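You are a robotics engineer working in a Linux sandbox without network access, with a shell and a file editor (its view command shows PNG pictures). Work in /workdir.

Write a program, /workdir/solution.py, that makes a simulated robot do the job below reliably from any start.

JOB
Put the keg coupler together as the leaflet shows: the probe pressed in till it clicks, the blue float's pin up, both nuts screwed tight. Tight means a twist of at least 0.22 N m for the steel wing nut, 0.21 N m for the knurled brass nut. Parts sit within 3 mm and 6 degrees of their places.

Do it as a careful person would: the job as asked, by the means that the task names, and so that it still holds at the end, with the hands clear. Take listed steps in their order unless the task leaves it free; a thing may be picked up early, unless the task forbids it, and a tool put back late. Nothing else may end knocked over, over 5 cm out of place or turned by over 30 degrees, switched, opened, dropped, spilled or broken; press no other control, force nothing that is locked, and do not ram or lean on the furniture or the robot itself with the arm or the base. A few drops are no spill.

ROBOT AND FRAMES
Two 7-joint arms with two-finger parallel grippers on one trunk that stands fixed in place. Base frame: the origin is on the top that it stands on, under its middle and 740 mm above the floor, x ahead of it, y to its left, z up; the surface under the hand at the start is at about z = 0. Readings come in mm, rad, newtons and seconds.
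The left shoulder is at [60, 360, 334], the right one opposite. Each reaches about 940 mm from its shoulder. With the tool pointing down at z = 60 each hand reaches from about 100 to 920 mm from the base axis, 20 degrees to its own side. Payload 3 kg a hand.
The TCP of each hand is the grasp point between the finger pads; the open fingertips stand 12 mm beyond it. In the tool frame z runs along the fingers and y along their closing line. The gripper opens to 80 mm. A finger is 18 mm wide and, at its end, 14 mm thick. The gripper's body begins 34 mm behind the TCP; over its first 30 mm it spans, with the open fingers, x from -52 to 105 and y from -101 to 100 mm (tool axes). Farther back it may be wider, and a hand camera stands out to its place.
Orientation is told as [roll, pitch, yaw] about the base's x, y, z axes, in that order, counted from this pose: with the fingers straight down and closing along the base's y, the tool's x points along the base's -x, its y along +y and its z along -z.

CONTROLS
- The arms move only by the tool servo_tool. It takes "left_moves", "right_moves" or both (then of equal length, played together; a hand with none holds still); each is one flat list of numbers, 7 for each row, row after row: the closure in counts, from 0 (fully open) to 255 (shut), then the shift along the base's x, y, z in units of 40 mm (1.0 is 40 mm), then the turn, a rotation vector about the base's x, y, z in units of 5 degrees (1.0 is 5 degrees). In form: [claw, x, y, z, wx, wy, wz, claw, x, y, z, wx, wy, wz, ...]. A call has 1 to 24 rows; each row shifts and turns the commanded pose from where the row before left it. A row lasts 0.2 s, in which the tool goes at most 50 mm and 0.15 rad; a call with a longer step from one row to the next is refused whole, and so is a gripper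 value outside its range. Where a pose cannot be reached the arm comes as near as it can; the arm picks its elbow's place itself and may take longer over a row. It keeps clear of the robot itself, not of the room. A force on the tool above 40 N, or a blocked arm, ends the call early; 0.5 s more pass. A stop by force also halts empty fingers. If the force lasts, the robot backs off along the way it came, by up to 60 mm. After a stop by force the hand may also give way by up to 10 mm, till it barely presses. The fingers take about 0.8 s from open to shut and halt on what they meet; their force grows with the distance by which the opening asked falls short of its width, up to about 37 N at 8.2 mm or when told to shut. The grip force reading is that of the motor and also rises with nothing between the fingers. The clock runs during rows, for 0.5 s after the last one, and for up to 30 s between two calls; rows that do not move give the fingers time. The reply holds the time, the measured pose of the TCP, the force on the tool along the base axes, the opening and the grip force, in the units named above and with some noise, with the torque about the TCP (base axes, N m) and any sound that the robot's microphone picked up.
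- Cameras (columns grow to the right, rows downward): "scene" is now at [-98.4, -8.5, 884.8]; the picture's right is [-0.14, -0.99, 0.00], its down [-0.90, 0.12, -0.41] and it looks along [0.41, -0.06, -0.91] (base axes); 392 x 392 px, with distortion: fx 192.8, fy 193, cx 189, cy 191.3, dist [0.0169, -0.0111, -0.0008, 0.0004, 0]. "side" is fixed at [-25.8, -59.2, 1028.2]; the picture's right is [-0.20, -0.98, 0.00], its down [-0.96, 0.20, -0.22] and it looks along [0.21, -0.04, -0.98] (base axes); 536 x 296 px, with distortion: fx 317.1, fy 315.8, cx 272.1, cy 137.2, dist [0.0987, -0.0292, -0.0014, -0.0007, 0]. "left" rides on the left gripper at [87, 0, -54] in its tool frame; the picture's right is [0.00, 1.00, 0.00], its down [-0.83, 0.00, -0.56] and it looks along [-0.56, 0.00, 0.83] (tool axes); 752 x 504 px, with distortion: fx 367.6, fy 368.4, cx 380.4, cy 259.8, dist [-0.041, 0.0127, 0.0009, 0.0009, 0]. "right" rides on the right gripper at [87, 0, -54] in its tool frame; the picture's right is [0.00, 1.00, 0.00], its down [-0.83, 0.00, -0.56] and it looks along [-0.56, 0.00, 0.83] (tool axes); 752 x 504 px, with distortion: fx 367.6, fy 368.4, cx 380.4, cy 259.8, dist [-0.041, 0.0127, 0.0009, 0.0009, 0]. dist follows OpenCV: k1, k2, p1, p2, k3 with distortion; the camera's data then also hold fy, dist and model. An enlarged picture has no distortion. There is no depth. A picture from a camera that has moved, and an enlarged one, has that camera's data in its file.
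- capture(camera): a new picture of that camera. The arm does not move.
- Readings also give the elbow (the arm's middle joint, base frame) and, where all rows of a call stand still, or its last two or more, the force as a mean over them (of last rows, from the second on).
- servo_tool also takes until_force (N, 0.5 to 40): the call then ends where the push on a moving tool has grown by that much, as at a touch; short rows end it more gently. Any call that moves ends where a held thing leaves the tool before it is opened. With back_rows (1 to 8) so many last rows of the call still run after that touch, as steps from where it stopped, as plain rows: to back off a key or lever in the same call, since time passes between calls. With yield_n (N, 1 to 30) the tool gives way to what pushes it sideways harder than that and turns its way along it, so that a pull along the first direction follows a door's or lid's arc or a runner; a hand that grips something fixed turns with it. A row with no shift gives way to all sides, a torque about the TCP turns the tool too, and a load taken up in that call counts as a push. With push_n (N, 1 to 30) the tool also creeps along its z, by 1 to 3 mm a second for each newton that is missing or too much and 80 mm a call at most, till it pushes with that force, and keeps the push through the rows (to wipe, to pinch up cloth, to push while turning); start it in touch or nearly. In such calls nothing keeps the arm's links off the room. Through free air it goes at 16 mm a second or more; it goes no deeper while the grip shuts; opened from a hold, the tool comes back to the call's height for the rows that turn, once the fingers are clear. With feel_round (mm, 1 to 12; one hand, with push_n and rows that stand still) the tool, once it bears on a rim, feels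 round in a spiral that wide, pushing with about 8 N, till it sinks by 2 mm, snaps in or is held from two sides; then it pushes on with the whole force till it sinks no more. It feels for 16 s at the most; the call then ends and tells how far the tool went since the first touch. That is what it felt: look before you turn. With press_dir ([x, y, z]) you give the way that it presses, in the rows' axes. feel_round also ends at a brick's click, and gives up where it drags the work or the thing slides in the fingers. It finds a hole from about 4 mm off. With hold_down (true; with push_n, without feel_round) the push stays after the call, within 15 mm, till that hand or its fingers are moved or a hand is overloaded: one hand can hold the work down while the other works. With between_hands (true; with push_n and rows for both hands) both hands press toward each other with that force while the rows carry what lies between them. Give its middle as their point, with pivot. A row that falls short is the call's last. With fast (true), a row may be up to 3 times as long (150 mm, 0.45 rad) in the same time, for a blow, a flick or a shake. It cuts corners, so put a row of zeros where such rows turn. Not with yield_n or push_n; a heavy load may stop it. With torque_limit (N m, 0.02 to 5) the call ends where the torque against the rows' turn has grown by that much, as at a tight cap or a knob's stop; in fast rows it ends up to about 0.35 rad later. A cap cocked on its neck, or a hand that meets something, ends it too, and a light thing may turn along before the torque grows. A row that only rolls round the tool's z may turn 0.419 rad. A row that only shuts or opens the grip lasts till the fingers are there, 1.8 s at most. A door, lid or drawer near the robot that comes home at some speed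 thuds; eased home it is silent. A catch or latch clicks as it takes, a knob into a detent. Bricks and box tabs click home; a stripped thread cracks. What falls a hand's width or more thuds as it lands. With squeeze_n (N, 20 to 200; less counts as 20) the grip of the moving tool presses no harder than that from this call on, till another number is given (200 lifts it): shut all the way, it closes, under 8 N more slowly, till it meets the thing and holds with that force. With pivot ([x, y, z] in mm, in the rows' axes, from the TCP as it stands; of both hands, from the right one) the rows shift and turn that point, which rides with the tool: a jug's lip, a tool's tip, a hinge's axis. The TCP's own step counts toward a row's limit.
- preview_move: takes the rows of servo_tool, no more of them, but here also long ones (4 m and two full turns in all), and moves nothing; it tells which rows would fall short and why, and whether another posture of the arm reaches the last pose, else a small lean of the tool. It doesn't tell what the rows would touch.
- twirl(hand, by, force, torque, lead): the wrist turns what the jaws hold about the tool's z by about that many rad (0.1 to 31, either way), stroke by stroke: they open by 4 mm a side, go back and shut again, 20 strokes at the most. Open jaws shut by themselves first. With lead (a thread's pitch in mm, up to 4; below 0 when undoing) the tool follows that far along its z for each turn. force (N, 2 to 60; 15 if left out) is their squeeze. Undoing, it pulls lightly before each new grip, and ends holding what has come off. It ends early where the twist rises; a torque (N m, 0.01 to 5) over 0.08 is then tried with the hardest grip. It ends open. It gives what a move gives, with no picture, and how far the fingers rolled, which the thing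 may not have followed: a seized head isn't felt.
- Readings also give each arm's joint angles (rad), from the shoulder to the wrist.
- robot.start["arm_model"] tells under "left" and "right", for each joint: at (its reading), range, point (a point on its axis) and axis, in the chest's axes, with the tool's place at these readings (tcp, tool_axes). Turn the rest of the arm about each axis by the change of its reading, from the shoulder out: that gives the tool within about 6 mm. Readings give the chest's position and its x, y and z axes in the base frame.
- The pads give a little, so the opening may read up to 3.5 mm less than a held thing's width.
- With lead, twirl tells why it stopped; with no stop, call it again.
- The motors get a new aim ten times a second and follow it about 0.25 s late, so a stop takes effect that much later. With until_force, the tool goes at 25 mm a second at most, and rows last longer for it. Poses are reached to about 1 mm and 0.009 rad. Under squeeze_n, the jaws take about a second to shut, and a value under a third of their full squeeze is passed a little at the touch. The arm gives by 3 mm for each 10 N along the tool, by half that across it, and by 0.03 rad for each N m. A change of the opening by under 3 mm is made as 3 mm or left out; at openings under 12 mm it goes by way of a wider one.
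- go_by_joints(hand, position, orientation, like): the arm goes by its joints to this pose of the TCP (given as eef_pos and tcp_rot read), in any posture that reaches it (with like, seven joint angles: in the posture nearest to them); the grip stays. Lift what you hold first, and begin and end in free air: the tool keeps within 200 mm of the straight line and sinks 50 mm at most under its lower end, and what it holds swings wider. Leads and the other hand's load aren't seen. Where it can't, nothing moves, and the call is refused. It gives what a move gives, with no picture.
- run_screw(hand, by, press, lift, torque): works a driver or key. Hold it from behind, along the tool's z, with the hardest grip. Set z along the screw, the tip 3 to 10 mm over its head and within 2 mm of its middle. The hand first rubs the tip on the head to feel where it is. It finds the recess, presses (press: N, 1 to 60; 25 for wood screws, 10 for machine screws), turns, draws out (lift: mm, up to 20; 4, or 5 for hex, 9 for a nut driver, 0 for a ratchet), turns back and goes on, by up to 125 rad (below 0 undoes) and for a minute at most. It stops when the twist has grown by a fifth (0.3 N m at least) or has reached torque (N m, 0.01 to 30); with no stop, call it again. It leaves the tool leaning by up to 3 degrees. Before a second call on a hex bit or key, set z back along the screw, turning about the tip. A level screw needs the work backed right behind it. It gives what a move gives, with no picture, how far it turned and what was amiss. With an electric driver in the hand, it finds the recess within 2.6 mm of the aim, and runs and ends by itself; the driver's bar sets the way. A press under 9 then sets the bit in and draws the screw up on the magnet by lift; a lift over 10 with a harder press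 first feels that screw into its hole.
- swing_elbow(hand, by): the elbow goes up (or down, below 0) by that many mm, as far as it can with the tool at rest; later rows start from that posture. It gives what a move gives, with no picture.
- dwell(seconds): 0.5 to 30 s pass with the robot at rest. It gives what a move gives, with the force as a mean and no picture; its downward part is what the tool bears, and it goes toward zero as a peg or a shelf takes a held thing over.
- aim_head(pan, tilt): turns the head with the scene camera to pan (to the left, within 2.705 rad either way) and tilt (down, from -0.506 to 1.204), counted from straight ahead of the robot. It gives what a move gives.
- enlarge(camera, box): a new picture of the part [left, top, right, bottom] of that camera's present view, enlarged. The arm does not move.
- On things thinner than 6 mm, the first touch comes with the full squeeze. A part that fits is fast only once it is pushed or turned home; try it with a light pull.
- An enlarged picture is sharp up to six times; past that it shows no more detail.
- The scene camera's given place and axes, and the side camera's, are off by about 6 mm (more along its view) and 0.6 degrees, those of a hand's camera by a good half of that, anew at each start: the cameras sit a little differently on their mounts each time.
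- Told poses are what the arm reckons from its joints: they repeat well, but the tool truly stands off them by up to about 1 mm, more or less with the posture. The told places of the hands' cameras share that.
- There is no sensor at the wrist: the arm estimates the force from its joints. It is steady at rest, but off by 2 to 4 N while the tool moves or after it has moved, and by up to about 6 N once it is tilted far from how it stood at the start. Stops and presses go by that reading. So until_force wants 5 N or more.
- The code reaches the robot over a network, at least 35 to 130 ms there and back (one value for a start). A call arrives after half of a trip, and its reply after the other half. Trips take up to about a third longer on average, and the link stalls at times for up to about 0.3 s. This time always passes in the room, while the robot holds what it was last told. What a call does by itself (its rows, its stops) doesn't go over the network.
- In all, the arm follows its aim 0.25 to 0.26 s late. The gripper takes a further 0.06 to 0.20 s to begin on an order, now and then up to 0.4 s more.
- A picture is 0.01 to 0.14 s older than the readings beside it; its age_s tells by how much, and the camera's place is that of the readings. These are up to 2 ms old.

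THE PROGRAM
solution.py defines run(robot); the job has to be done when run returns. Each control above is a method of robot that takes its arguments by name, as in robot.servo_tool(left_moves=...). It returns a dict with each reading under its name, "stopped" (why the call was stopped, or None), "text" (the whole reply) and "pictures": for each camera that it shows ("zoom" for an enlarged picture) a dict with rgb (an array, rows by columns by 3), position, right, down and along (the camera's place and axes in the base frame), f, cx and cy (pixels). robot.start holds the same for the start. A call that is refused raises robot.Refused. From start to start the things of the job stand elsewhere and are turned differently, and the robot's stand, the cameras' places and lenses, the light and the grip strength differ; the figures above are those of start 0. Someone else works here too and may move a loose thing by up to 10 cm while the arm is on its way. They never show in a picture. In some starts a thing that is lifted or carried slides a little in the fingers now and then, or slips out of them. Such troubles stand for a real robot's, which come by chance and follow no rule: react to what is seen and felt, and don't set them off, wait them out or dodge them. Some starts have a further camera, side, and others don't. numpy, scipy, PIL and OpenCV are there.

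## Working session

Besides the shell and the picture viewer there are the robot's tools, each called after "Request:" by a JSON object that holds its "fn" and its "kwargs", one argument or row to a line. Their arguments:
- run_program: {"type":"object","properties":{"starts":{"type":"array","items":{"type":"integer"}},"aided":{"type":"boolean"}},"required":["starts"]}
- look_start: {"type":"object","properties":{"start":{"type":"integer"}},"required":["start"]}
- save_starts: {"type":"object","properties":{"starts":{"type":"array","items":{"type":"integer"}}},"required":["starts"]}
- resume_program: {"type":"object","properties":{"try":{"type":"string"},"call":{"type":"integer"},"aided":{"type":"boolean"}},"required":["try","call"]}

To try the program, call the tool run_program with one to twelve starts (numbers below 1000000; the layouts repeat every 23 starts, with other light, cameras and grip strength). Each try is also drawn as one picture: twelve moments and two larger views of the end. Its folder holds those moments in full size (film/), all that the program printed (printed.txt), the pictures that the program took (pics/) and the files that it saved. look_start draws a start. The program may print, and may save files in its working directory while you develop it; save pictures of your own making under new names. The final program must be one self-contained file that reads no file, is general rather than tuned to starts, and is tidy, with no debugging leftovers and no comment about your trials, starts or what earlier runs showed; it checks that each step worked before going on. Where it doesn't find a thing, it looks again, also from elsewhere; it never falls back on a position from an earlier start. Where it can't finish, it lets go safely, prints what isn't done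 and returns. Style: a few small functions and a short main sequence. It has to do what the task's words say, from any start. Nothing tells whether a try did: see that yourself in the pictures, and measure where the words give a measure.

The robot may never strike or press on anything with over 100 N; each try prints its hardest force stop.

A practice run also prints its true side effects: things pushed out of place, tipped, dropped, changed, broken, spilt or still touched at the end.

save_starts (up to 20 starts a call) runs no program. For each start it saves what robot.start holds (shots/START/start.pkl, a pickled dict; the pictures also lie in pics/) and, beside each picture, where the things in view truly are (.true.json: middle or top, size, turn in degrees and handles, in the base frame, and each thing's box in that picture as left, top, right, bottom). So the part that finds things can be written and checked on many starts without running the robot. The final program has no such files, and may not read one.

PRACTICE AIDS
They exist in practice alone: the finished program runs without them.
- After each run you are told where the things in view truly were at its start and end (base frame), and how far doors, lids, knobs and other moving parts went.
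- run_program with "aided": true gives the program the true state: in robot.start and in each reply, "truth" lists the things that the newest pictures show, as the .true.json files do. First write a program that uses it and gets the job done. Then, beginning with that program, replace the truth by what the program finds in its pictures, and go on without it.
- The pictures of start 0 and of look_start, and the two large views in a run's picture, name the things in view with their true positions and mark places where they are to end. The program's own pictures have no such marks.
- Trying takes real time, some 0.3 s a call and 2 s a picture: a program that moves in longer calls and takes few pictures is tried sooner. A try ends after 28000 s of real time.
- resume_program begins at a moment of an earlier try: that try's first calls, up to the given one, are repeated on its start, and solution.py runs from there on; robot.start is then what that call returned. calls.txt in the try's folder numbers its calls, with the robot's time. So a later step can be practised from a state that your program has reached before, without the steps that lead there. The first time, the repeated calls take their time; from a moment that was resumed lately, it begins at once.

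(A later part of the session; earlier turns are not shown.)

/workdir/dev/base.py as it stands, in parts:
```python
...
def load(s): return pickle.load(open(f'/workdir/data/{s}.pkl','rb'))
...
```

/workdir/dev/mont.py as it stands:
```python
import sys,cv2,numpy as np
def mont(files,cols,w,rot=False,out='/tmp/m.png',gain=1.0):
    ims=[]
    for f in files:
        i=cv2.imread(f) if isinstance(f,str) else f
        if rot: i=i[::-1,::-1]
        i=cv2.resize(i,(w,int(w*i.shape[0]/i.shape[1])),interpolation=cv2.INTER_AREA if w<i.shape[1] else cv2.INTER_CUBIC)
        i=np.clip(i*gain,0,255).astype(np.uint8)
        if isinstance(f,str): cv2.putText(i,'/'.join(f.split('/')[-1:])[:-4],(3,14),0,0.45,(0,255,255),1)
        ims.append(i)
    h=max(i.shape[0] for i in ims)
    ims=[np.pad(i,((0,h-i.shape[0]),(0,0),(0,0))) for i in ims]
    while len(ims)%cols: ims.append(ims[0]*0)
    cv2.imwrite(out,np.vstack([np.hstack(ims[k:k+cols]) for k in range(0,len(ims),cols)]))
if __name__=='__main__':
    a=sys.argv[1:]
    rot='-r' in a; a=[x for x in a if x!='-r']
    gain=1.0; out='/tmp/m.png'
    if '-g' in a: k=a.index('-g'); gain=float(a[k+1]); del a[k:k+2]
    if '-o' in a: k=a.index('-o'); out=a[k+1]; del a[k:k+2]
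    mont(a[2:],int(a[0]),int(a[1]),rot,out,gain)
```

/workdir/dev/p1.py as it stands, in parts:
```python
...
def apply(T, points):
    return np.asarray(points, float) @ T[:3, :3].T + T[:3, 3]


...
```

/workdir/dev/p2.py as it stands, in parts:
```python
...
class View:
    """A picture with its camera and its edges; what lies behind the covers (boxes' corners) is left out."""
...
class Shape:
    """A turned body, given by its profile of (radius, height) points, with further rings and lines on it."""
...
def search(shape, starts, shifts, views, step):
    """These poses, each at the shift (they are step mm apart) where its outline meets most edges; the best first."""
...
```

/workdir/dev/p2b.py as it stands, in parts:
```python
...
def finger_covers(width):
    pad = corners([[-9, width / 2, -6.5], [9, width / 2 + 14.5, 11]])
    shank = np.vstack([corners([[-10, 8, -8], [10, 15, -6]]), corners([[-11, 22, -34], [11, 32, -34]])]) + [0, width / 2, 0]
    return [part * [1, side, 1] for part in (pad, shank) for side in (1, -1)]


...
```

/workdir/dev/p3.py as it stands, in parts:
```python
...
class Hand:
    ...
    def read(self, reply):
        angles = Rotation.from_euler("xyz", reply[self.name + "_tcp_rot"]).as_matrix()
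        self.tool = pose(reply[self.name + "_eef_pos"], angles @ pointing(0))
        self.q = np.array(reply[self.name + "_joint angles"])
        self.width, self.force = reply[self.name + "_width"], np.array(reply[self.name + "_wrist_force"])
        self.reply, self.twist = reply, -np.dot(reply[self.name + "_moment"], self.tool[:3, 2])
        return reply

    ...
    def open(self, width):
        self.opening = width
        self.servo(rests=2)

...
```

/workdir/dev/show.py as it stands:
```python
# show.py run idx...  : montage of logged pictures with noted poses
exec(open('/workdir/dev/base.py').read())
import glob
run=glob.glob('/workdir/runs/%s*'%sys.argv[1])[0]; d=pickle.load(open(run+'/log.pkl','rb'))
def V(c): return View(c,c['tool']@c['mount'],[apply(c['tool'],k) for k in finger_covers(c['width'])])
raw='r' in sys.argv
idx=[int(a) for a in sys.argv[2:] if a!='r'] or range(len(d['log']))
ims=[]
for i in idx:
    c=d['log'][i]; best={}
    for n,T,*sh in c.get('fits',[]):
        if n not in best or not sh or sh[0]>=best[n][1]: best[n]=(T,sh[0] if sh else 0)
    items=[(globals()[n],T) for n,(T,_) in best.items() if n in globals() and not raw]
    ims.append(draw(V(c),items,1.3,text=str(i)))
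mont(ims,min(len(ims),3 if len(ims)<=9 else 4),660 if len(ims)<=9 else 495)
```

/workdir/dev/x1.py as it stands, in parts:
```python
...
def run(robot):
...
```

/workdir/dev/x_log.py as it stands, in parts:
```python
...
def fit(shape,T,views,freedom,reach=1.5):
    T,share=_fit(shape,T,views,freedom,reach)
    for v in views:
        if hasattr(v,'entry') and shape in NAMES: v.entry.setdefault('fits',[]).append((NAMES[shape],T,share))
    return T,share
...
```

Request:
{"fn": "resume_program", "kwargs": {
  "try": "022_start5",
  "call": 272,
  "aided": true
}}

```text
start 5: the program ran to its end; ended at 473 s after 3 calls; force stops 1, the hardest at 40 N; side effects: none; picture: runs/023_start5/film.png
truly, at the start (base frame, mm): blue check float middle [313.0, 250.0, 13.0], turned -28.0 degrees; black seal middle [216.0, 144.0, 28.0], turned 81.0 degrees; steel hose tail middle [314.0, -280.0, 43.0], turned 99.0 degrees; red gas valve middle [178.0, -29.0, 10.0], turned 103.0 degrees; brass hose tail middle [322.0, -329.0, 39.0], turned 99.0 degrees; steel probe middle [200.0, 46.0, 13.0], turned -145.0 degrees; steel wing nut middle [476.0, 119.0, 10.0], turned 5.0 degrees; knurled brass nut middle [450.0, -256.0, 10.0], turned 63.0 degrees; leaflet middle [612.0, -263.0, 133.0], turned -92.0 degrees; beer parts holder middle [224.0, 193.0, 16.0], turned -99.0 degrees; gas parts holder middle [314.0, -280.0, 17.0], turned -81.0 degrees; black linen tray middle [440.0, -660.0, 18.0], turned -90.0 degrees
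truly, at the end (base frame, mm): steel hose tail middle [329.0, -50.0, 144.0], turned 111.0 degrees; red gas valve middle [178.0, -29.0, 10.0], turned 103.0 degrees; brass hose tail middle [322.0, -329.0, 39.0], turned 99.0 degrees; steel probe middle [330.0, -50.0, 82.0], turned -35.0 degrees; steel wing nut middle [330.0, -50.0, 126.0], turned 113.0 degrees; knurled brass nut middle [450.0, -256.0, 10.0], turned 63.0 degrees; gas parts holder middle [314.0, -280.0, 17.0], turned -81.0 degrees; beer parts holder middle [224.0, 193.0, 16.0], turned -99.0 degrees; leaflet middle [612.0, -263.0, 133.0], turned -92.0 degrees
time_s: 470.8
left_eef_pos: [329.8, -49.7, 136.2]
left_tcp_rot: [0.0, 0.003, 2.791]
left_wrist_force: [-5.6, -0.3, 2.3]
left_moment: [0.01, 0.06, -0.03]
left_width: 28.5
left_grip_force: 29.6
left_joint angles: [0.407, 0.204, 0.562, 2.431, -0.215, 0.543, -2.349]
left_elbow: [164.1, 267.0, 628.9]
right_eef_pos: [260.1, -359.4, 459.8]
right_tcp_rot: [-0.002, 0.002, 0.789]
right_wrist_force: [-0.3, -1.0, -0.8]
right_moment: [0.17, -0.12, 0.03]
right_width: 31.4
right_grip_force: 0.0
right_joint angles: [-0.162, -1.171, 0.084, 2.602, 0.077, 1.709, -0.908]
right_elbow: [-195.1, -311.0, 533.1]
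left joints allow a turn about the tool's z of: [1.92, -4.538]
chest position: [0.0, 0.0, 334.0]
chest axes: [[1.0, 0.0, 0.0], [0.0, 1.0, 0.0], [0.0, 0.0, 1.0]]
head pan, tilt: [0.021, 1.148]
time_s: 472.1
left_eef_pos: [329.1, -50.2, 136.3]
left_tcp_rot: [0.002, 0.003, 2.791]
left_wrist_force: [0.2, -1.2, 1.9]
left_mean force: [-0.48, -1.37, -0.07]
left_moment: [0.29, -0.1, 0.16]
left_width: 63.4
left_grip_force: 0.1
left_joint angles: [0.407, 0.204, 0.562, 2.433, -0.215, 0.543, -2.349]
left_elbow: [164.1, 267.0, 628.9]
right_eef_pos: [260.1, -359.4, 459.8]
right_tcp_rot: [-0.002, 0.002, 0.789]
right_wrist_force: [-0.2, -0.9, -0.8]
right_mean force: [-0.15, -0.81, -0.73]
right_moment: [0.16, -0.11, 0.04]
right_width: 31.4
right_grip_force: 0.0
right_joint angles: [-0.162, -1.171, 0.084, 2.602, 0.077, 1.709, -0.908]
right_elbow: [-195.1, -311.0, 533.1]
left joints allow a turn about the tool's z of: [1.92, -4.538]
chest position: [0.0, 0.0, 334.0]
chest axes: [[1.0, 0.0, 0.0], [0.0, 1.0, 0.0], [0.0, 0.0, 1.0]]
head pan, tilt: [0.021, 1.148]
stops so far: 1, the hardest at 40 N
stopped in row 1 (left hand): the force on the tool passed its limit at 40 N (the readings are from after the stop); the commanded pose is now the measured one
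```

```bash
cd /workdir/dev; python3 show.py 023 r
```

```text
(no output)
```

View /tmp/m.png

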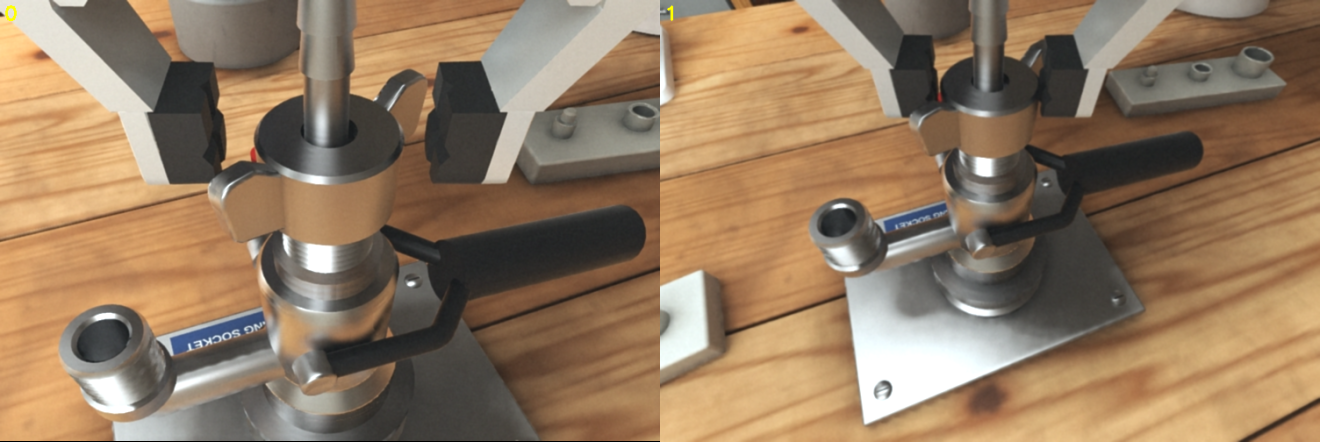

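```bash
cd /workdir/runs/022_start5; sed -n 127,270p notes.txt | sed "s/\['stops so far.*//" | python3 -c "
import sys,re
out=[]
for l in sys.stdin:
    m=re.search(r'\] +(grip|turned \d+|step).* w ([\d.]+).*M \[.*, .*, (.*)\] g',l)
    if m:
        if m[1]=='grip': print(' '.join(out)); out=[]
        out.append(('' if m[1]=='step' else m[1].replace('turned ','|t')+':')+m[3]+('!' if 'torque' in l else ''))
print(' '.join(out))"
python3 - <<'EOF'
import pickle,re,glob
for s in range(23):
    d=pickle.load(open(f'/workdir/shots/{s}/start.pkl','rb'))
    if s==0: print(d.keys()); print(d['text'][-900:])
EOF
```

```text
|t59:0.18!
grip:0.04 |t9:-0.08! 0.22 0.19 0.15 0.4 0.24 0.22 |t42:-0.2! 0.38 0.32 0.3 0.21 0.19 |t59:0.21
grip:-0.02 |t15:0.05! 0.38 0.21 0.24 0.3 0.24 0.1 |t60:0.17
grip:-0.05 |t19:0.04! 0.36 0.29 0.16 0.2 0.15 0.19 |t49:0.02! 0.31 0.15 0.15
grip:0.04 |t16:-0.26! 0.34 0.33 0.29 0.28 0.29 0.06 |t59:0.3
grip:-0.09 |t3:-0.29! 0.01 -0.04 -0.18 0.11 0.25 0.31 |t60:0.47
grip:0.07 |t19:0.13! 0.36 0.18 0.14 0.25 0.24 0.15 |t54:-0.07! 0.28 |t59:0.39
grip:0.08 |t19:0.06! 0.34 0.29 0.1 0.17 0.26 0.11 |t50:0.01! 0.45 0.32 0.05
grip:-0.06 |t22:0.09! 0.33 0.32 0.18 0.4 0.2 -0.05 |t53:0.12! 0.33 0.38
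grip:-0.14 |t22:0.1! 0.22 0.2 0.37 0.18 0.23 0.11 |t52:0.02! 0.53 0.3
grip:0.06 |t2:-0.06! 0.27 0.06 0.06 0.06 0.13 -0.07 |t22:0.09! 0.41 0.34 0.32 0.14 0.27 0.23 |t59:0.36
grip:-0.12 |t2:-0.24! 0.24 -0.01 0.12 0.05 0.02 0.11 |t22:0.03! 0.44 0.36 0.28 0.4 0.28 0.2 |t53:-0.06! 0.36 0.19
grip:-0.1 |t4:-0.14! 0.03 0.3 0.0 0.01 -0.12 0.29 |t59:0.35
dict_keys(['stopped', 'text', 'time_s', 'left_eef_pos', 'left_tcp_rot', 'left_wrist_force', 'left_moment', 'left_width', 'left_grip_force', 'left_joint angles', 'left_elbow', 'right_eef_pos', 'right_tcp_rot', 'right_wrist_force', 'right_moment', 'right_width', 'right_grip_force', 'right_joint angles', 'right_elbow', 'chest position', 'chest axes', 'head pan, tilt', 'pictures', 'arm_model'])
time_s: 0.0
left_eef_pos: [478.8, 77.8, 307.4]
left_tcp_rot: [0.0, 0.0, 0.0]
left_wrist_force: [0.0, 0.0, 0.0]
left_moment: [0.0, 0.0, 0.0]
left_width: 80.0
left_grip_force: 0.0
left_joint angles: [0.504, -0.099, 0.086, 2.251, 0.01, 0.99, 0.585]
left_elbow: [100.9, 329.1, 656.7]
right_eef_pos: [472.3, -339.9, 351.0]
right_tcp_rot: [-0.002, 0.0, 0.0]
right_wrist_force: [0.0, 0.0, 0.0]
right_moment: [0.0, 0.0, 0.0]
right_width: 80.0
right_grip_force: 0.1
right_joint angles: [0.037, -0.428, 0.01, 2.461, 0.003, 1.108, 0.045]
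right_elbow: [4.2, -361.0, 655.9]
chest position: [-0.3, -0.1, 333.8]
chest axes: [[1.0, 0.0, 0.0], [0.0, 1.0, 0.0], [0.0, 0.0, 1.0]]
head pan, tilt: [-0.136, 1.147]
```

```bash
cd /workdir/dev; python3 show.py 022 2 4 7 8 9 10 14 18 25
```

```text
(no output)
```

View /tmp/m.png

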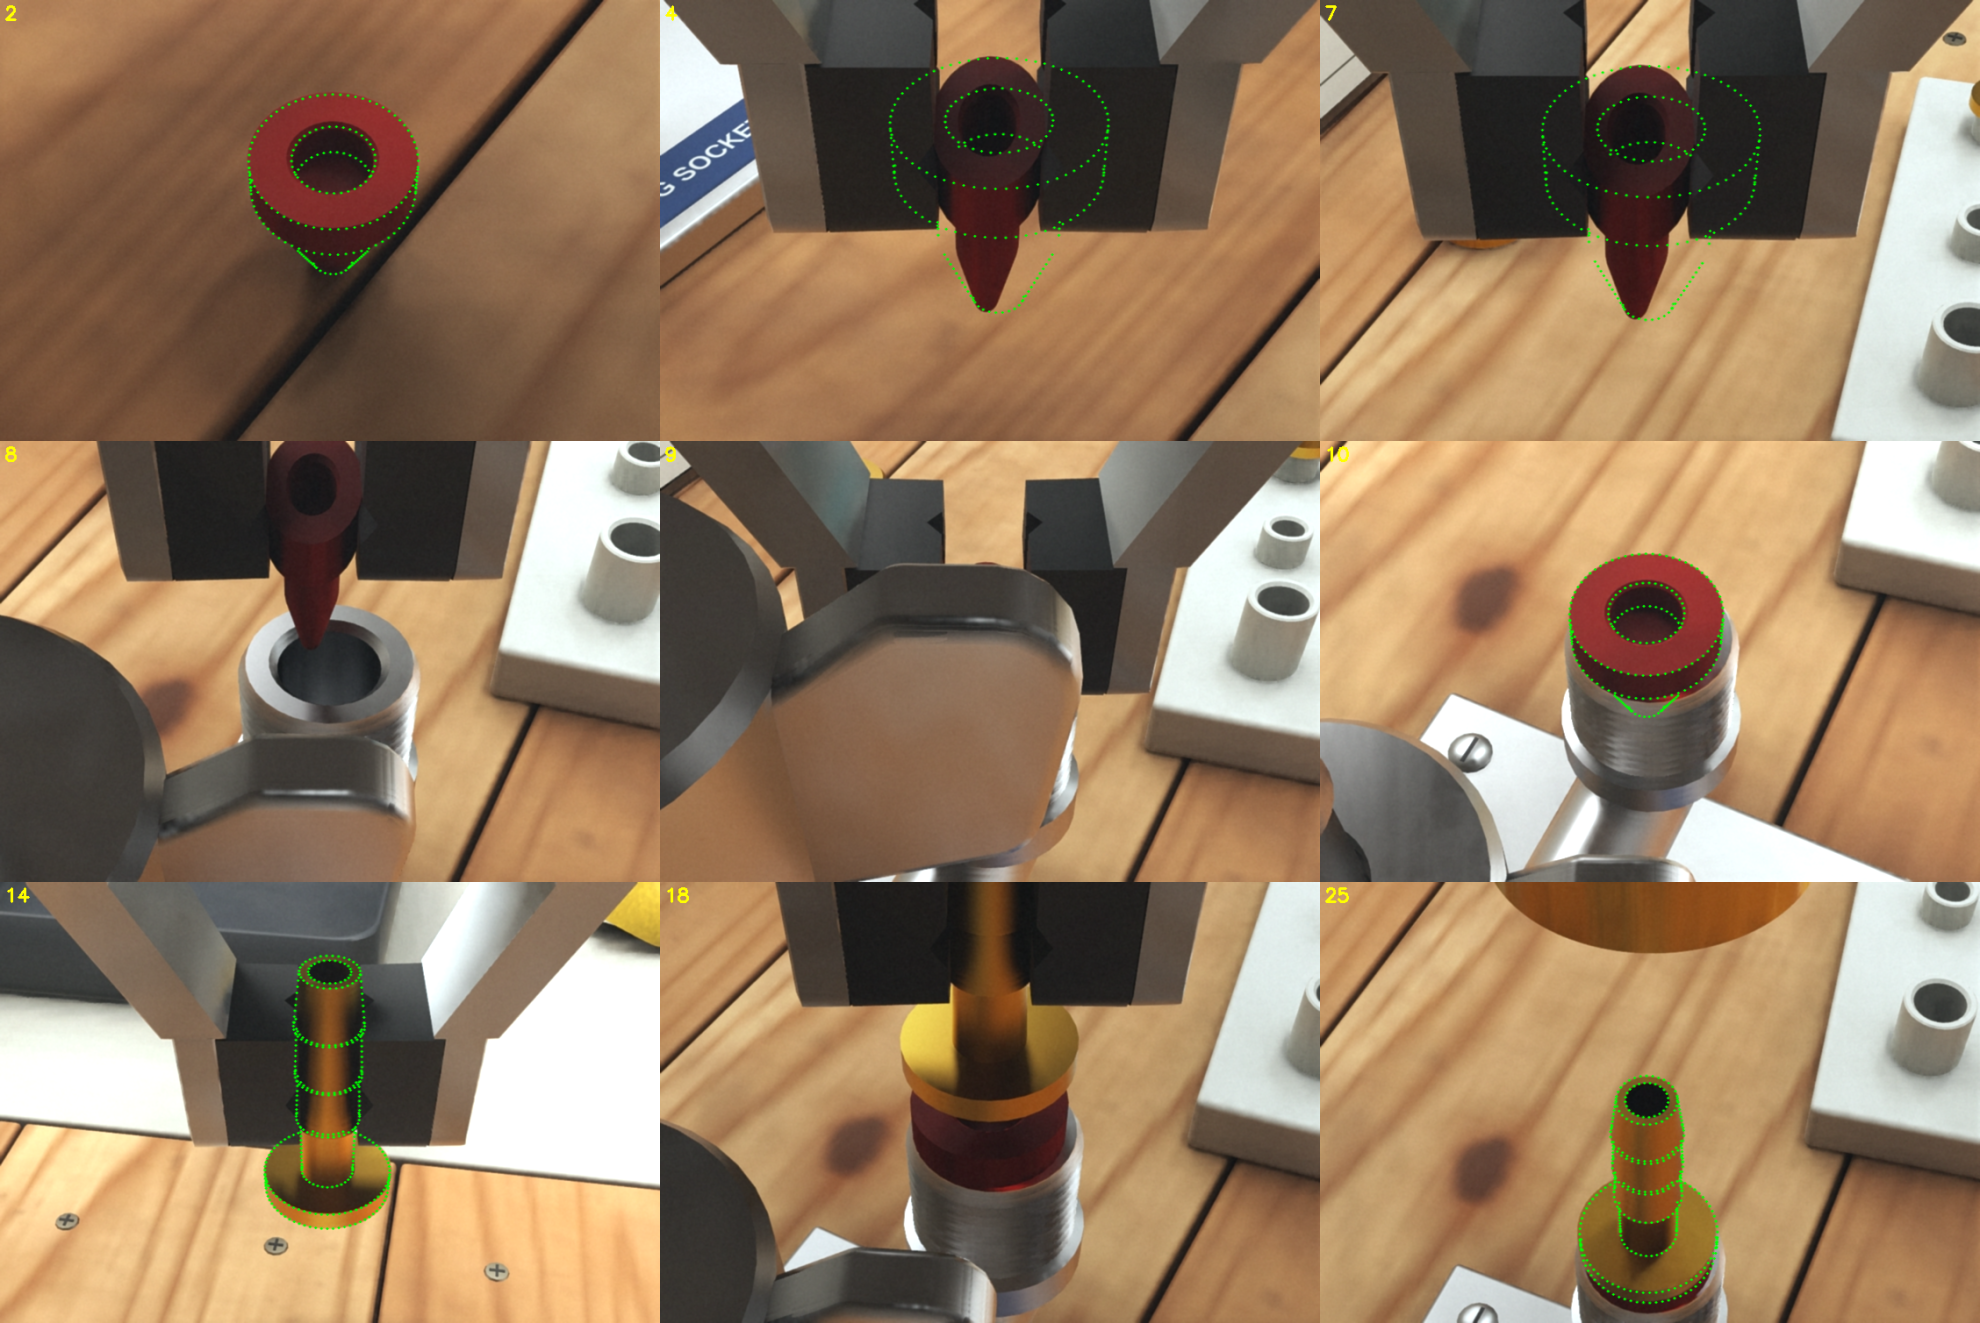

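```bash
cd /workdir/dev; sed "s/\['stops so far.*//" ../runs/018_start5/notes.txt | cut -c1-130 | grep -v "step\|grip \[3\|turned\|route" | head -70; python3 - <<'EOF'
import pickle
for r in ('017','018'):
    d=pickle.load(open(f'/workdir/runs/{r}_start5/log.pkl','rb'))
    print(r,[(i,c['fits'][-1][0]) for i,c in enumerate(d['log']) if 'fits' in c])
EOF
```

```text
[0] take blue float right 1.64 [313.08 250.95  21.  ][ 0.  0. -1.] 25.2 0
[2] hover blue float [313.08 250.95   0.  ][0. 0. 1.] [312.76 250.21  -0.04][0. 0. 1.] 0.38
[2] down [313.4 250.1  20.5][ 0. -0. -1.] w 24.6 F [-1.2, -0.3, -0.4] M [0.06, -0.25, -0.04] g 0.0  
[2] shut [313.4 250.1  20.6][ 0. -0. -1.] w 10.2 F [-1.3, -0.3, -0.3] M [0.06, -0.25, -0.05] g 30.0  
[2] lifted [312.9 250.3  88. ][ 0.  0. -1.] w 10.2 F [-0.1, -0.4, 0.2] M [0.0, -0.04, -0.08] g 30.3  
[2] grip [-0.25  0.62 20.64][ 0.  0. -1.]
[3] held [ 0.57 -0.19 19.85][-0.01  0.01 -1.  ] 0.53
[3] put blue float 5.15 17.0 [329.65 -49.69 139.86][-0.01  0.   -1.  ] [ 0.94 -0.14 -0.09  2.68 -0.    0.62 -1.39]
[5] base [329.73 -49.6   39.77][0. 0. 1.] 0.45
[5] base [329.62 -50.12  40.54][0. 0. 1.] 0.46
[5] base [329.78 -49.81  39.93][0. 0. 1.] 0.43
[6] held [ 0.56  0.02 19.92][-0.01 -0.   -1.  ] 0.52
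[6] aim [329.49 -49.53 119.85][-0.    0.01 -1.  ]
[6] entry [329.5 -48.8 147.7][ 0.    0.01 -1.  ] w 10.2 F [-0.8, -1.2, 0.6] M [0.1, -0.14, 0.03] g 29.5  
[7] low [329.8 -49.5 136.4][-0.01  0.01 -1.  ] w 10.2 F [-0.9, 0.0, 1.3] M [0.03, -0.09, 0.15] g 29.5 row 11 (right hand): touch 
[7] foot [329.99 -49.76 116.48][ 0.01 -0.    1.  ]
[10] after [330.07 -50.42 100.28][-0.  0.  1.] 0.15
[10] MARK float 196.3
[10] take black seal right 1.92 [216.58 144.72  38.06][ 0.  0. -1.] 32.4 0
[12] hover black seal [216.58 144.72  25.06][0. 0. 1.] [216.08 144.01  25.03][0. 0. 1.] 0.38
[12] down [216.1 144.3  37.4][-0. -0. -1.] w 32.3 F [0.4, 0.0, 0.0] M [0.03, 0.03, 0.03] g 0.0  
[12] shut [215.8 144.3  37.3][ 0.01  0.   -1.  ] w 17.3 F [-0.3, -1.1, -1.0] M [0.14, -0.04, -0.01] g 8.9  
[12] lifted [216.3 144.  105.3][-0. -0. -1.] w 17.3 F [-0.6, -0.2, 0.5] M [0.0, -0.19, 0.04] g 8.6  
[12] grip [ 0.29  0.22 12.27][ 0.01 -0.   -1.  ]
[13] held [-1.28 -0.07 12.75][-0.02 -0.02 -1.  ] 0.52
[13] put black seal 2.92 2.5 [331.54 -50.17 140.22][-0.03  0.01 -1.  ] [ 0.93 -0.12 -0.09  2.68  0.03  0.59 -2.35]
[15] base [329.93 -50.18  39.76][0. 0. 1.] 0.44
[15] base [330.17 -49.69  39.81][0. 0. 1.] 0.47
[15] base [330.32 -50.09  40.42][0. 0. 1.] 0.44
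[16] held [-1.45 -0.06 12.89][-0.02 -0.02 -1.  ] 0.54
[16] aim [332.09 -50.36 135.26][-0.02  0.02 -1.  ]
[16] entry [331.3 -50.4 141.1][-0.03  0.02 -1.  ] w 17.3 F [-2.1, 0.4, -0.6] M [-0.07, -0.29, 0.03] g 8.1  
[17] low [332.4 -50.5 136.2][-0.02  0.02 -1.  ] w 17.3 F [-1.0, 1.3, 1.0] M [-0.19, -0.16, 0.09] g 8.9 row 5 (right hand): touch 
[17] foot [330.71 -50.24 123.34][-0.01  0.    1.  ]
[20] after [330.62 -49.9  123.17][-0. -0.  1.] 0.25
[20] MARK seal 240.8
[20] take steel hose tail left 1.73 [ 314.48 -278.82   54.32][ 0.  0. -1.] 24.0 0
[22] hover steel hose tail [ 314.48 -278.82   21.32][0. 0. 1.] [ 313.79 -279.72   21.54][0. 0. 1.] 0.54
[22] down [ 314.1 -279.2   54. ][ 0.  0. -1.] w 24.0 F [1.2, 0.2, 3.2] M [0.04, 0.08, 0.03] g 0.0  
[22] shut [ 314.  -279.2   53.9][ 0.  0. -1.] w 9.0 F [1.5, 0.1, 3.2] M [0.06, 0.19, 0.09] g 30.0  
[22] lifted [ 313.9 -279.5  120.7][-0.01 -0.   -1.  ] w 9.0 F [-0.7, 0.6, 1.0] M [-0.02, -0.12, -0.09] g 30.0  
[22] grip [-0.56 -0.04 32.36][ 0.  0. -1.]
[23] held [-0.62 -0.07 32.29][ 0.01  0.   -1.  ] 0.7
[23] put steel hose tail 0.3 0.0 [330.67 -49.59 158.8 ][ 0.    0.01 -1.  ] [ 0.78  0.04  0.2   2.41 -0.02  0.71 -0.7 ]
[25] base [331.6  -49.94 123.13][-0. -0.  1.] 0.25
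[25] base [331.21 -49.36 123.04][-0. -0.  1.] 0.33
[25] base [331.06 -49.33 123.42][-0. -0.  1.] 0.3
[26] held [-0.64 -0.05 32.28][ 0.01  0.   -1.  ] 0.68
[26] aim [331.08 -49.04 156.02][ 0.    0.01 -1.  ]
[26] entry [331.3 -49.2 164.2][ 0.    0.01 -1.  ] w 9.0 F [-0.7, 0.5, 1.3] M [0.01, -0.08, 0.02] g 30.3  
[27] low [331.2 -49.2 158.1][ 0.    0.01 -1.  ] w 9.0 F [-1.0, 0.9, 2.8] M [0.01, -0.01, 0.07] g 30.2 row 9 (left hand): touch 
[27] foot [331.13 -49.38 125.82][-0. -0.  1.]
[30] after [329.03 -50.14 123.14][-0.  0.  1.] 0.61
[30] MARK tail 294.4
[30] take steel wing nut left 3.13 [476.47 119.6   18.02][ 0.  0. -1.] 44.0 0
[32] hover steel wing nut [476.47 119.6    0.02][0. 0. 1.] [476.01 118.76   0.17][0. 0. 1.] 0.43
[32] down [476.  118.4  18.3][-0.  0. -1.] w 43.8 F [0.1, 0.2, 2.3] M [0.06, 0.02, 0.12] g 0.0  
[32] shut [475.9 118.4  18.2][-0.  0. -1.] w 28.8 F [0.0, 0.3, 2.3] M [0.03, 0.04, 0.12] g 29.5  
[32] lifted [475.8 119.2  84.2][ 0. -0. -1.] w 28.8 F [0.4, -0.8, 0.8] M [0.11, 0.16, -0.1] g 30.1  
[32] grip [ 0.11  0.35 18.03][ 0.  0. -1.]
[33] held [-0.56 -0.03 18.11][ 0.01  0.   -1.  ] 0.44
[33] put steel wing nut 1.35 0.0 [328.62 -50.23 141.11][-0.01 -0.   -1.  ] [ 0.77 -0.02  0.22  2.39  0.02  0.77  1.23]
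[35] base [329.63 -49.87 122.87][-0.  0.  1.] 0.62
[35] base [329.42 -49.43 122.57][-0.  0.  1.] 0.57
[35] base [329.4  -49.93 123.21][-0.  0.  1.] 0.59
[36] held [-1.28  0.03 18.37][ 0.02  0.   -1.  ] 0.46
[36] aim [328.3  -50.26 138.45][-0.01 -0.   -1.  ]
[36] entry [328.8 -50.7 190.4][-0.   -0.01 -1.  ] w 28.8 F [-0.7, -0.4, 0.5] M [0.11, -0.11, 0.02] g 29.9  
[37] low [330.  -49.8 139.3][-0.01 -0.   -1.  ] w 28.8 F [2.6, -1.0, 1.7] M [0.1, -0.13, 0.02] g 29.7 row 7 (left hand): touch 
[37] foot [331.14 -49.46 120.93][-0.01 -0.    1.  ]
017 [(6, 'BRASS_NUT'), (7, 'BRASS_NUT'), (8, 'PROBE'), (9, 'FLOAT'), (10, 'SEAL'), (11, 'STEEL_TAIL'), (12, 'WING_NUT'), (13, 'VALVE'), (14, 'BRASS_TAIL'), (15, 'BRASS_NUT'), (16, 'PROBE'), (17, 'PROBE'), (18, 'PROBE'), (19, 'PROBE'), (22, 'HEAD'), (23, 'HEAD'), (24, 'HEAD'), (25, 'HEAD'), (26, 'HEAD'), (27, 'HEAD'), (28, 'FLOAT'), (29, 'FLOAT')]
018 [(0, 'FLOAT'), (1, 'FLOAT'), (2, 'FLOAT'), (3, 'HEAD'), (4, 'HEAD'), (5, 'FLOAT'), (8, 'FLOAT'), (9, 'FLOAT'), (10, 'SEAL'), (11, 'SEAL'), (12, 'SEAL'), (13, 'HEAD'), (14, 'HEAD'), (15, 'SEAL'), (18, 'SEAL'), (19, 'SEAL'), (20, 'STEEL_TAIL'), (21, 'STEEL_TAIL'), (22, 'STEEL_TAIL'), (23, 'SEAL'), (24, 'SEAL'), (25, 'STEEL_TAIL'), (28, 'STEEL_TAIL'), (29, 'STEEL_TAIL'), (30, 'WING_NUT'), (31, 'WING_NUT'), (32, 'WING_NUT'), (33, 'STEEL_TAIL'), (34, 'STEEL_TAIL'), (35, 'WING_NUT'), (38, 'WING_NUT'), (39, 'WING_NUT')]
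```

```bash
cd /workdir/dev; python3 show.py 018 2 6 10 12 16 18 22 30 32
```

```text
(no output)
```

View /tmp/m.png

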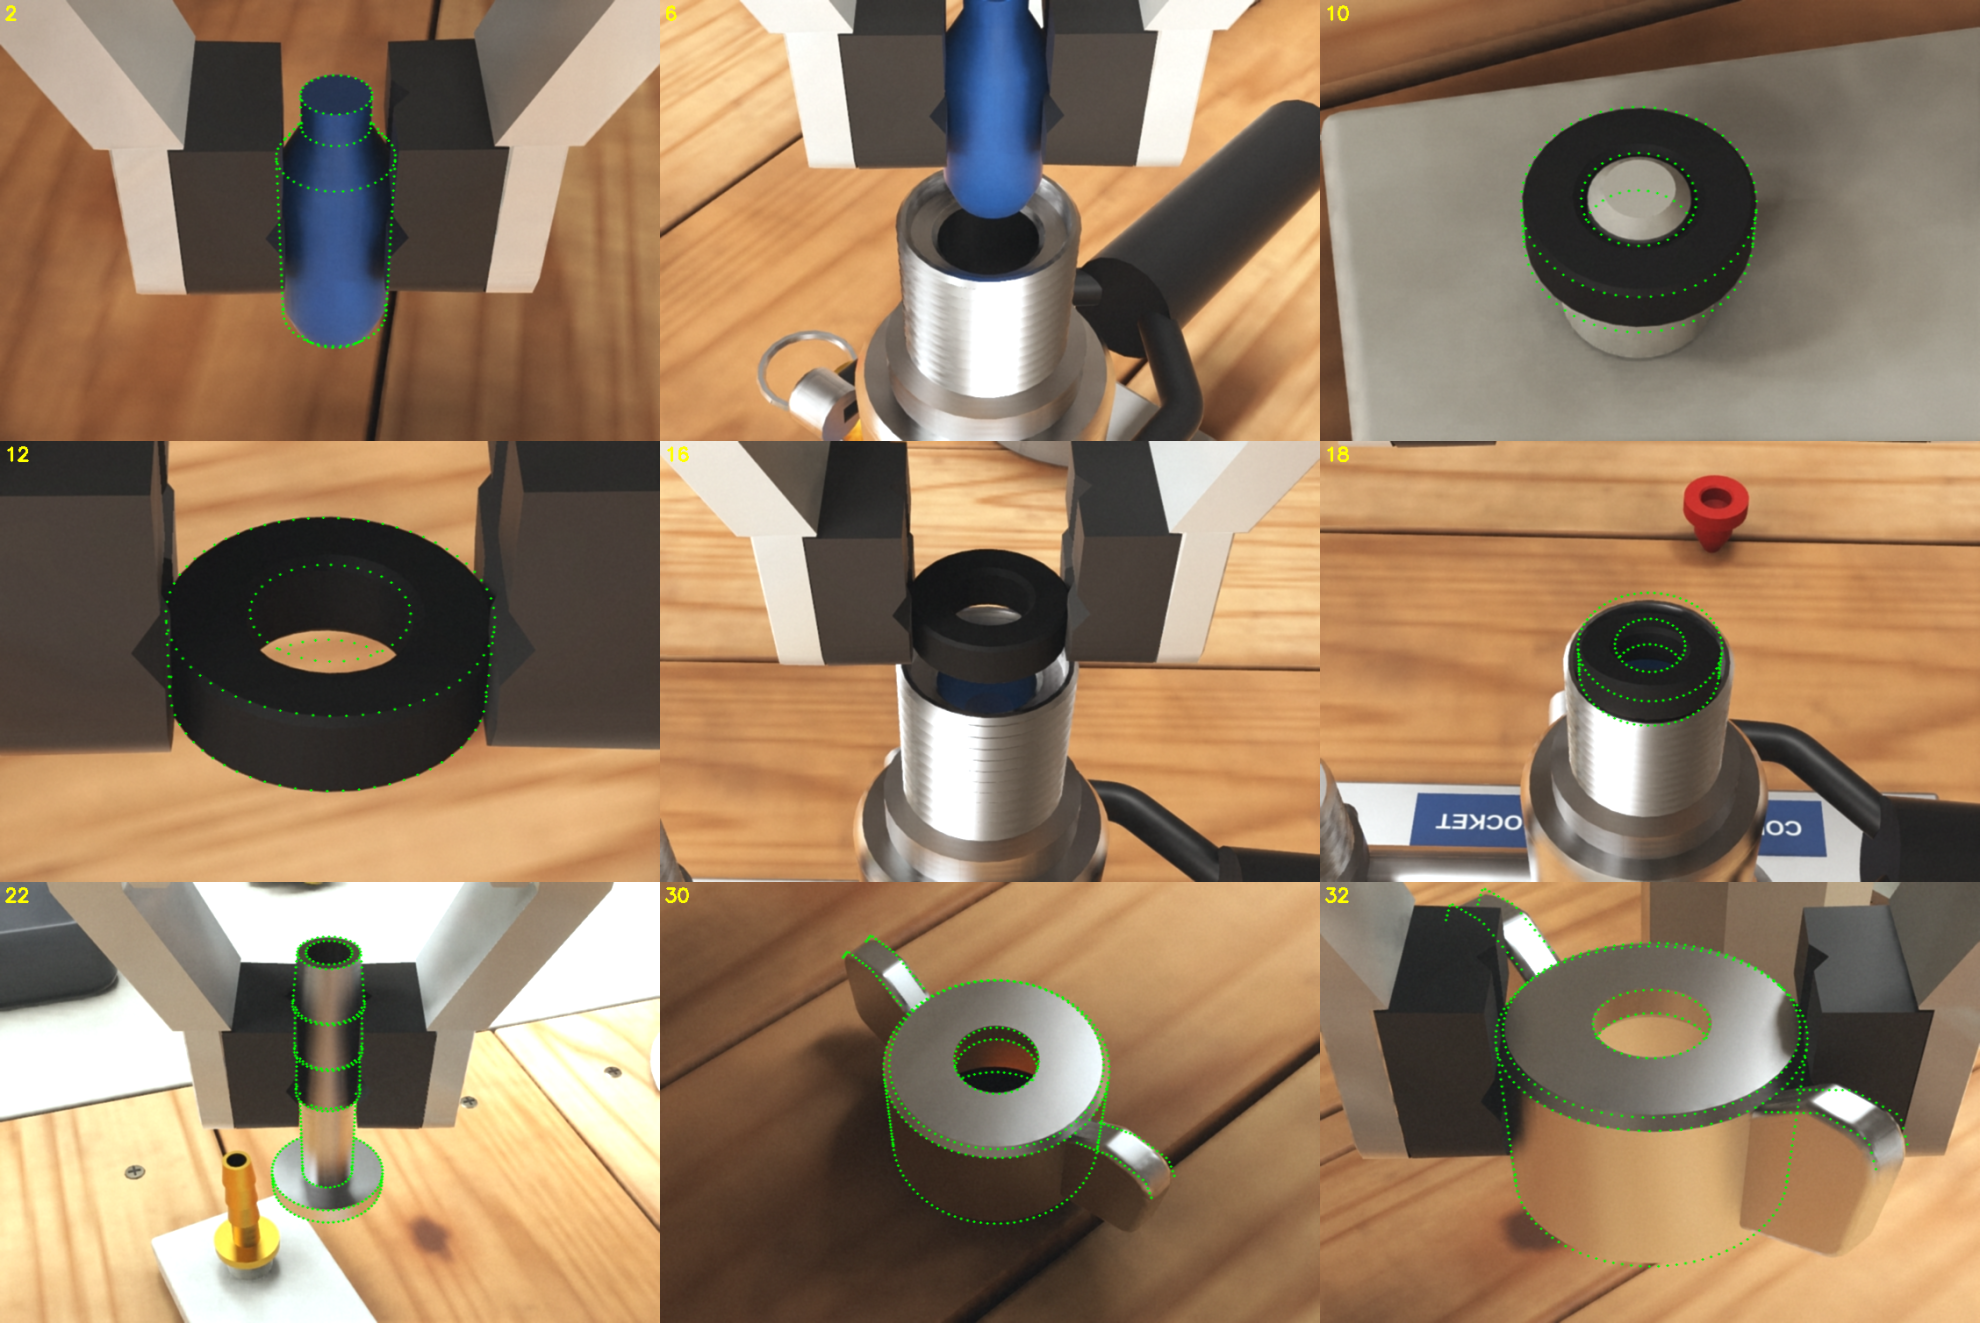

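```bash
cd /workdir/dev; cat > refine.py <<'EOF'
# refine.py NAME run... : fits profile parameters to logged close-ups
exec(open('/workdir/dev/base.py').read())
import glob
def V(c): return View(c,c['tool']@c['mount'],[apply(c['tool'],k) for k in finger_covers(c['width'])])
def tail(p,a):
    r0,rf,z1,z2,rs,b1,rb,rl,pitch,rt,ri=p
    return Shape([(ri,0),(r0,0),(r0,z1),(rf,z1),(rf,z2),(rs,z2),(rs,b1),(rb,b1),(rl,b1+pitch),(rb,b1+pitch),(rl,b1+2*pitch),(rb,b1+2*pitch),(rt,a),(ri,a),(ri,0)])
def wing(p):
    R,H,c,rh,t,w,x1,z1,x2,x3,z3,x4,z4,x5,z5,z6=p
    return Shape([(11.5,0),(R,0),(R,H-c),(R-c,H),(rh,H),(rh,H-t),(11.5,H-t),(11.5,0)],
      lines=[[(x*a,w*b,z) for x,z in ((R+0.5,H-c),(x1,z1),(x2,z1),(x3,z3),(x4,z4),(x5,z5),(R+0.5,z6))] for a in (1,-1) for b in (1,-1)])
M={'SEAL':([9,5,4.5,0.8],lambda p:Shape([(p[2]+p[3],0),(p[0],0),(p[0],p[1]),(p[2]+p[3],p[1]),(p[2],p[1]-p[3]),(p[2],p[3]),(p[2]+p[3],0)])),
'FLOAT':([3.5,2.5,5.6,19.5,3.2,23,26],lambda p:Shape([(0,0),(p[0],0),(p[2],p[1]),(p[2],p[3]),(p[4],p[5]),(p[4],p[6]),(0,p[6])])),
'VALVE':([2.6,5.8,7.5,15,9.5,20,5,4.5,0.8],lambda p:Shape([(0,0),(p[0],0),(p[1],p[2]),(p[1],p[3]),(p[4],p[3]),(p[4],p[5]),(p[6],p[5]),(p[7],p[5]-p[8]),(p[7],13),(0,13)])),
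'STEEL_TAIL':([4,9.8,3.5,6.5,4.4,23,5,4.6,7,4.1,3],lambda p:tail(p,44)),
'BRASS_TAIL':([4,9.8,3.5,6.5,4,16.5,4.6,4.2,7,3.7,2.6],lambda p:tail(p,37.5)),
'WING_NUT':([15,17.5,0.8,5.6,2.5,2.2,22,20,27,28.5,17.5,26,6,24,4,3],wing),
'BRASS_NUT':([15.5,19.5,0.9,5.2,2.5],lambda p:Shape([(11.5,0),(p[0],0),(p[0],p[1]-p[2]),(p[0]-p[2],p[1]),(p[3],p[1]),(p[3],p[1]-p[4]),(11.5,p[1]-p[4]),(11.5,0)])),
}
name=sys.argv[1]; groups=[]
for r in sys.argv[2:]:
    r,ids=r.split(':'); log=pickle.load(open(glob.glob('/workdir/runs/%s*'%r)[0]+'/log.pkl','rb'))['log']
    for g in ids.split(','):
        cs=[log[int(i)] for i in g.split('+')]
        T=max((f for f in cs[0]['fits'] if f[0]==name),key=lambda f:f[2])[1]
        groups.append([[V(c) for c in cs],T,cs[0]['tool']])
p,make=M[name]; p=np.array(p,float)
def score(p,keep=False):
    sh=make(p); tot=0
    for g in groups:
        T,share=fit(sh,g[1],g[0],np.diag([2,2,2,.02,.02,.1]),0.8 if keep else 0.3); tot+=share*len(g[0])
        if keep: g[1]=T; print('  ',T[:3,3],T[:3,2],(np.linalg.inv(g[2])@T)[:3,3],round(share,2))
    return tot
best=score(p,True); best=score(p)
for step in (0.6,0.3,0.2,0.1,0.1):
    for k in range(len(p)):
        for d in (step,-step):
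            while True:
                q=p.copy(); q[k]+=d; s=score(q)
                if s>best+0.003: p,best=q,s
                else: break
print(name,p,best); score(p,True)
EOF
export OMP_NUM_THREADS=1
(python3 refine.py SEAL 018:10+11,12,15; python3 refine.py FLOAT 018:0+1,2,5 017:28+29;  python3 refine.py VALVE 022:2+3,15+16; python3 refine.py BRASS_NUT 022:22+23,24,27,30+31;  python3 refine.py BRASS_TAIL 022:12+13,14,17,25+26 ) > /tmp/a.txt 2>&1 &
(python3 refine.py WING_NUT 018:30+31,32,35; python3 refine.py STEEL_TAIL 018:20+21,22,25,33+34 ) > /tmp/b.txt 2>&1; wait; cat /tmp/a.txt /tmp/b.txt
```

```text
   [216.   144.08  25.09] [-0.02  0.02  1.  ] [-0.64  0.85 68.7 ] 0.56
   [215.92 144.12  93.24] [-0.01  0.02  1.  ] [-0.36 -0.02 12.06] 0.64
   [330.6  -51.25 164.09] [-0. -0.  1.] [-0.43 -0.01 12.12] 0.65
SEAL [9.  5.  4.5 0.8] 2.4245980457751988
   [216.03 144.03  25.14] [-0.03  0.03  1.  ] [-0.59  0.89 68.66] 0.57
   [215.99 144.1   93.29] [-0.01  0.02  1.  ] [-0.29 -0.02 12.01] 0.64
   [330.69 -51.25 164.17] [-0. -0.  1.] [-0.34 -0.   12.04] 0.65
Traceback (most recent call last):
  File "/workdir/dev/refine.py", line 25, in <module>
    T=max((f for f in cs[0]['fits'] if f[0]==name),key=lambda f:f[2])[1]
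      ~~~^^^^^^^^^^^^^^^^^^^^^^^^^^^^^^^^^^^^^^^^^^^^^^^^^^^^^^^^^^^^
  File "/workdir/dev/refine.py", line 25, in <lambda>
    T=max((f for f in cs[0]['fits'] if f[0]==name),key=lambda f:f[2])[1]
                                                                ~^^^
IndexError: tuple index out of range
   [177.79 -29.     0.66] [0. 0. 1.] [-0.56 -0.66 80.04] 0.65
   [ 330.57 -109.46   75.66] [-0.  0.  1.] [-2.08 -0.05 86.92] 0.65
VALVE [ 2.5  5.8  6.9 14.9  9.5 20.   5.2  4.5  0.6] 2.9653362093025795
   [177.8  -29.     0.63] [-0.  0.  1.] [-0.56 -0.65 80.06] 0.76
   [ 330.56 -109.46   75.62] [-0.  0.  1.] [-2.07 -0.05 86.95] 0.72
   [ 449.56 -256.22    0.47] [ 0. -0.  1.] [ 0.15 -0.64 73.53] 0.72
   [ 449.55 -256.1    67.81] [-0.    0.01  1.  ] [-0.3  -0.12 18.29] 0.59
   [ 329.99 -109.18  168.79] [-0.    0.02  1.  ] [-0.7  -0.08 18.41] 0.58
   [ 329.92 -110.01   87.9 ] [-0.  0.  1.] [-1.22  0.25 99.3 ] 0.57
BRASS_NUT [15.5 18.9  1.   5.2  2.7] 4.56287934396685
   [ 449.57 -256.27    1.13] [-0.  0.  1.] [ 0.11 -0.67 72.87] 0.76
   [ 448.89 -255.59   68.88] [0.   0.01 1.  ] [ 0.54 -0.1  17.22] 0.87
   [ 329.49 -107.99  170.01] [0.   0.01 1.  ] [ 0.59 -0.09 17.19] 0.86
   [ 329.92 -109.98   88.55] [ 0. -0.  1.] [-1.19  0.26 98.65] 0.66
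   [ 321.92 -328.88   21.68] [-0.  0.  1.] [-0.77 -0.95 82.62] 0.51
   [ 323.03 -330.22   88.7 ] [-0.01  0.02  1.  ] [-1.32  0.15 28.2 ] 0.57
   [ 330.46 -110.37  134.  ] [0.01 0.   1.  ] [-1.29 -0.12 28.28] 0.59
   [ 329.72 -108.92   91.18] [0.01 0.01 1.  ] [-0.53 -0.02 96.02] 0.55
BRASS_TAIL [ 4.   9.8  4.1  7.1  4.  16.5  4.6  3.7  7.   3.7  2.6] 4.013891997215019
   [ 321.91 -328.55   21.5 ] [-0.   -0.01  1.  ] [-0.45 -0.9  82.8 ] 0.57
   [ 322.74 -329.19   89.06] [-0.01  0.01  1.  ] [-0.26  0.04 27.84] 0.72
   [ 330.02 -109.43  134.39] [ 0.01 -0.01  1.  ] [-0.25 -0.05 27.92] 0.72
   [ 329.88 -108.73   91.15] [0. 0. 1.] [-0.42  0.2  96.05] 0.72
   [475.95 118.85   0.31] [ 0. -0.  1.] [-0.37 -0.71 72.28] 0.47
   [476.51 118.53  65.91] [-0.    0.01  1.  ] [-0.94 -0.06 18.29] 0.39
   [330.92 -49.42 207.59] [-0.01 -0.01  1.  ] [-1.46  0.02 18.4 ] 0.42
WING_NUT [15.  16.9  1.   5.6  2.7  2.2 24.1 19.9 27.  28.4 17.5 26.6  5.7 22.3  4.   2.4] 2.4991434890691826
   [475.97 118.84   1.1 ] [ 0. -0.  1.] [-0.39 -0.7  71.5 ] 0.6
   [475.58 119.34  67.26] [-0.  0.  1.] [ 0.29 -0.03 16.94] 0.64
   [329.19 -49.92 209.13] [ 0.01 -0.    1.  ] [ 0.35 -0.01 16.87] 0.66
   [ 313.75 -279.72   21.79] [0. 0. 1.] [-0.5   0.23 87.71] 0.69
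   [ 313.37 -280.08   88.42] [0.01 0.01 1.  ] [-0.62 -0.07 32.28] 0.7
   [330.52 -50.23 167.42] [-0.01  0.    1.  ] [-0.64 -0.05 32.27] 0.68
   [329.45 -49.74 123.27] [-0. -0.  1.] [ -1.26   0.08 102.62] 0.64
STEEL_TAIL [ 4.   9.8  3.8  6.8  4.4 23.1  5.   4.1  7.   4.1  3. ] 4.421065489984544
   [ 313.73 -279.65   21.71] [ 0. -0.  1.] [-0.44  0.19 87.79] 0.76
   [ 313.51 -279.75   88.44] [0.01 0.   1.  ] [-0.26 -0.04 32.27] 0.75
   [330.57 -49.87 167.44] [-0.01 -0.    1.  ] [-0.27 -0.05 32.26] 0.73
   [329.34 -49.79 123.23] [-0. -0.  1.] [ -1.14   0.06 102.66] 0.71
```

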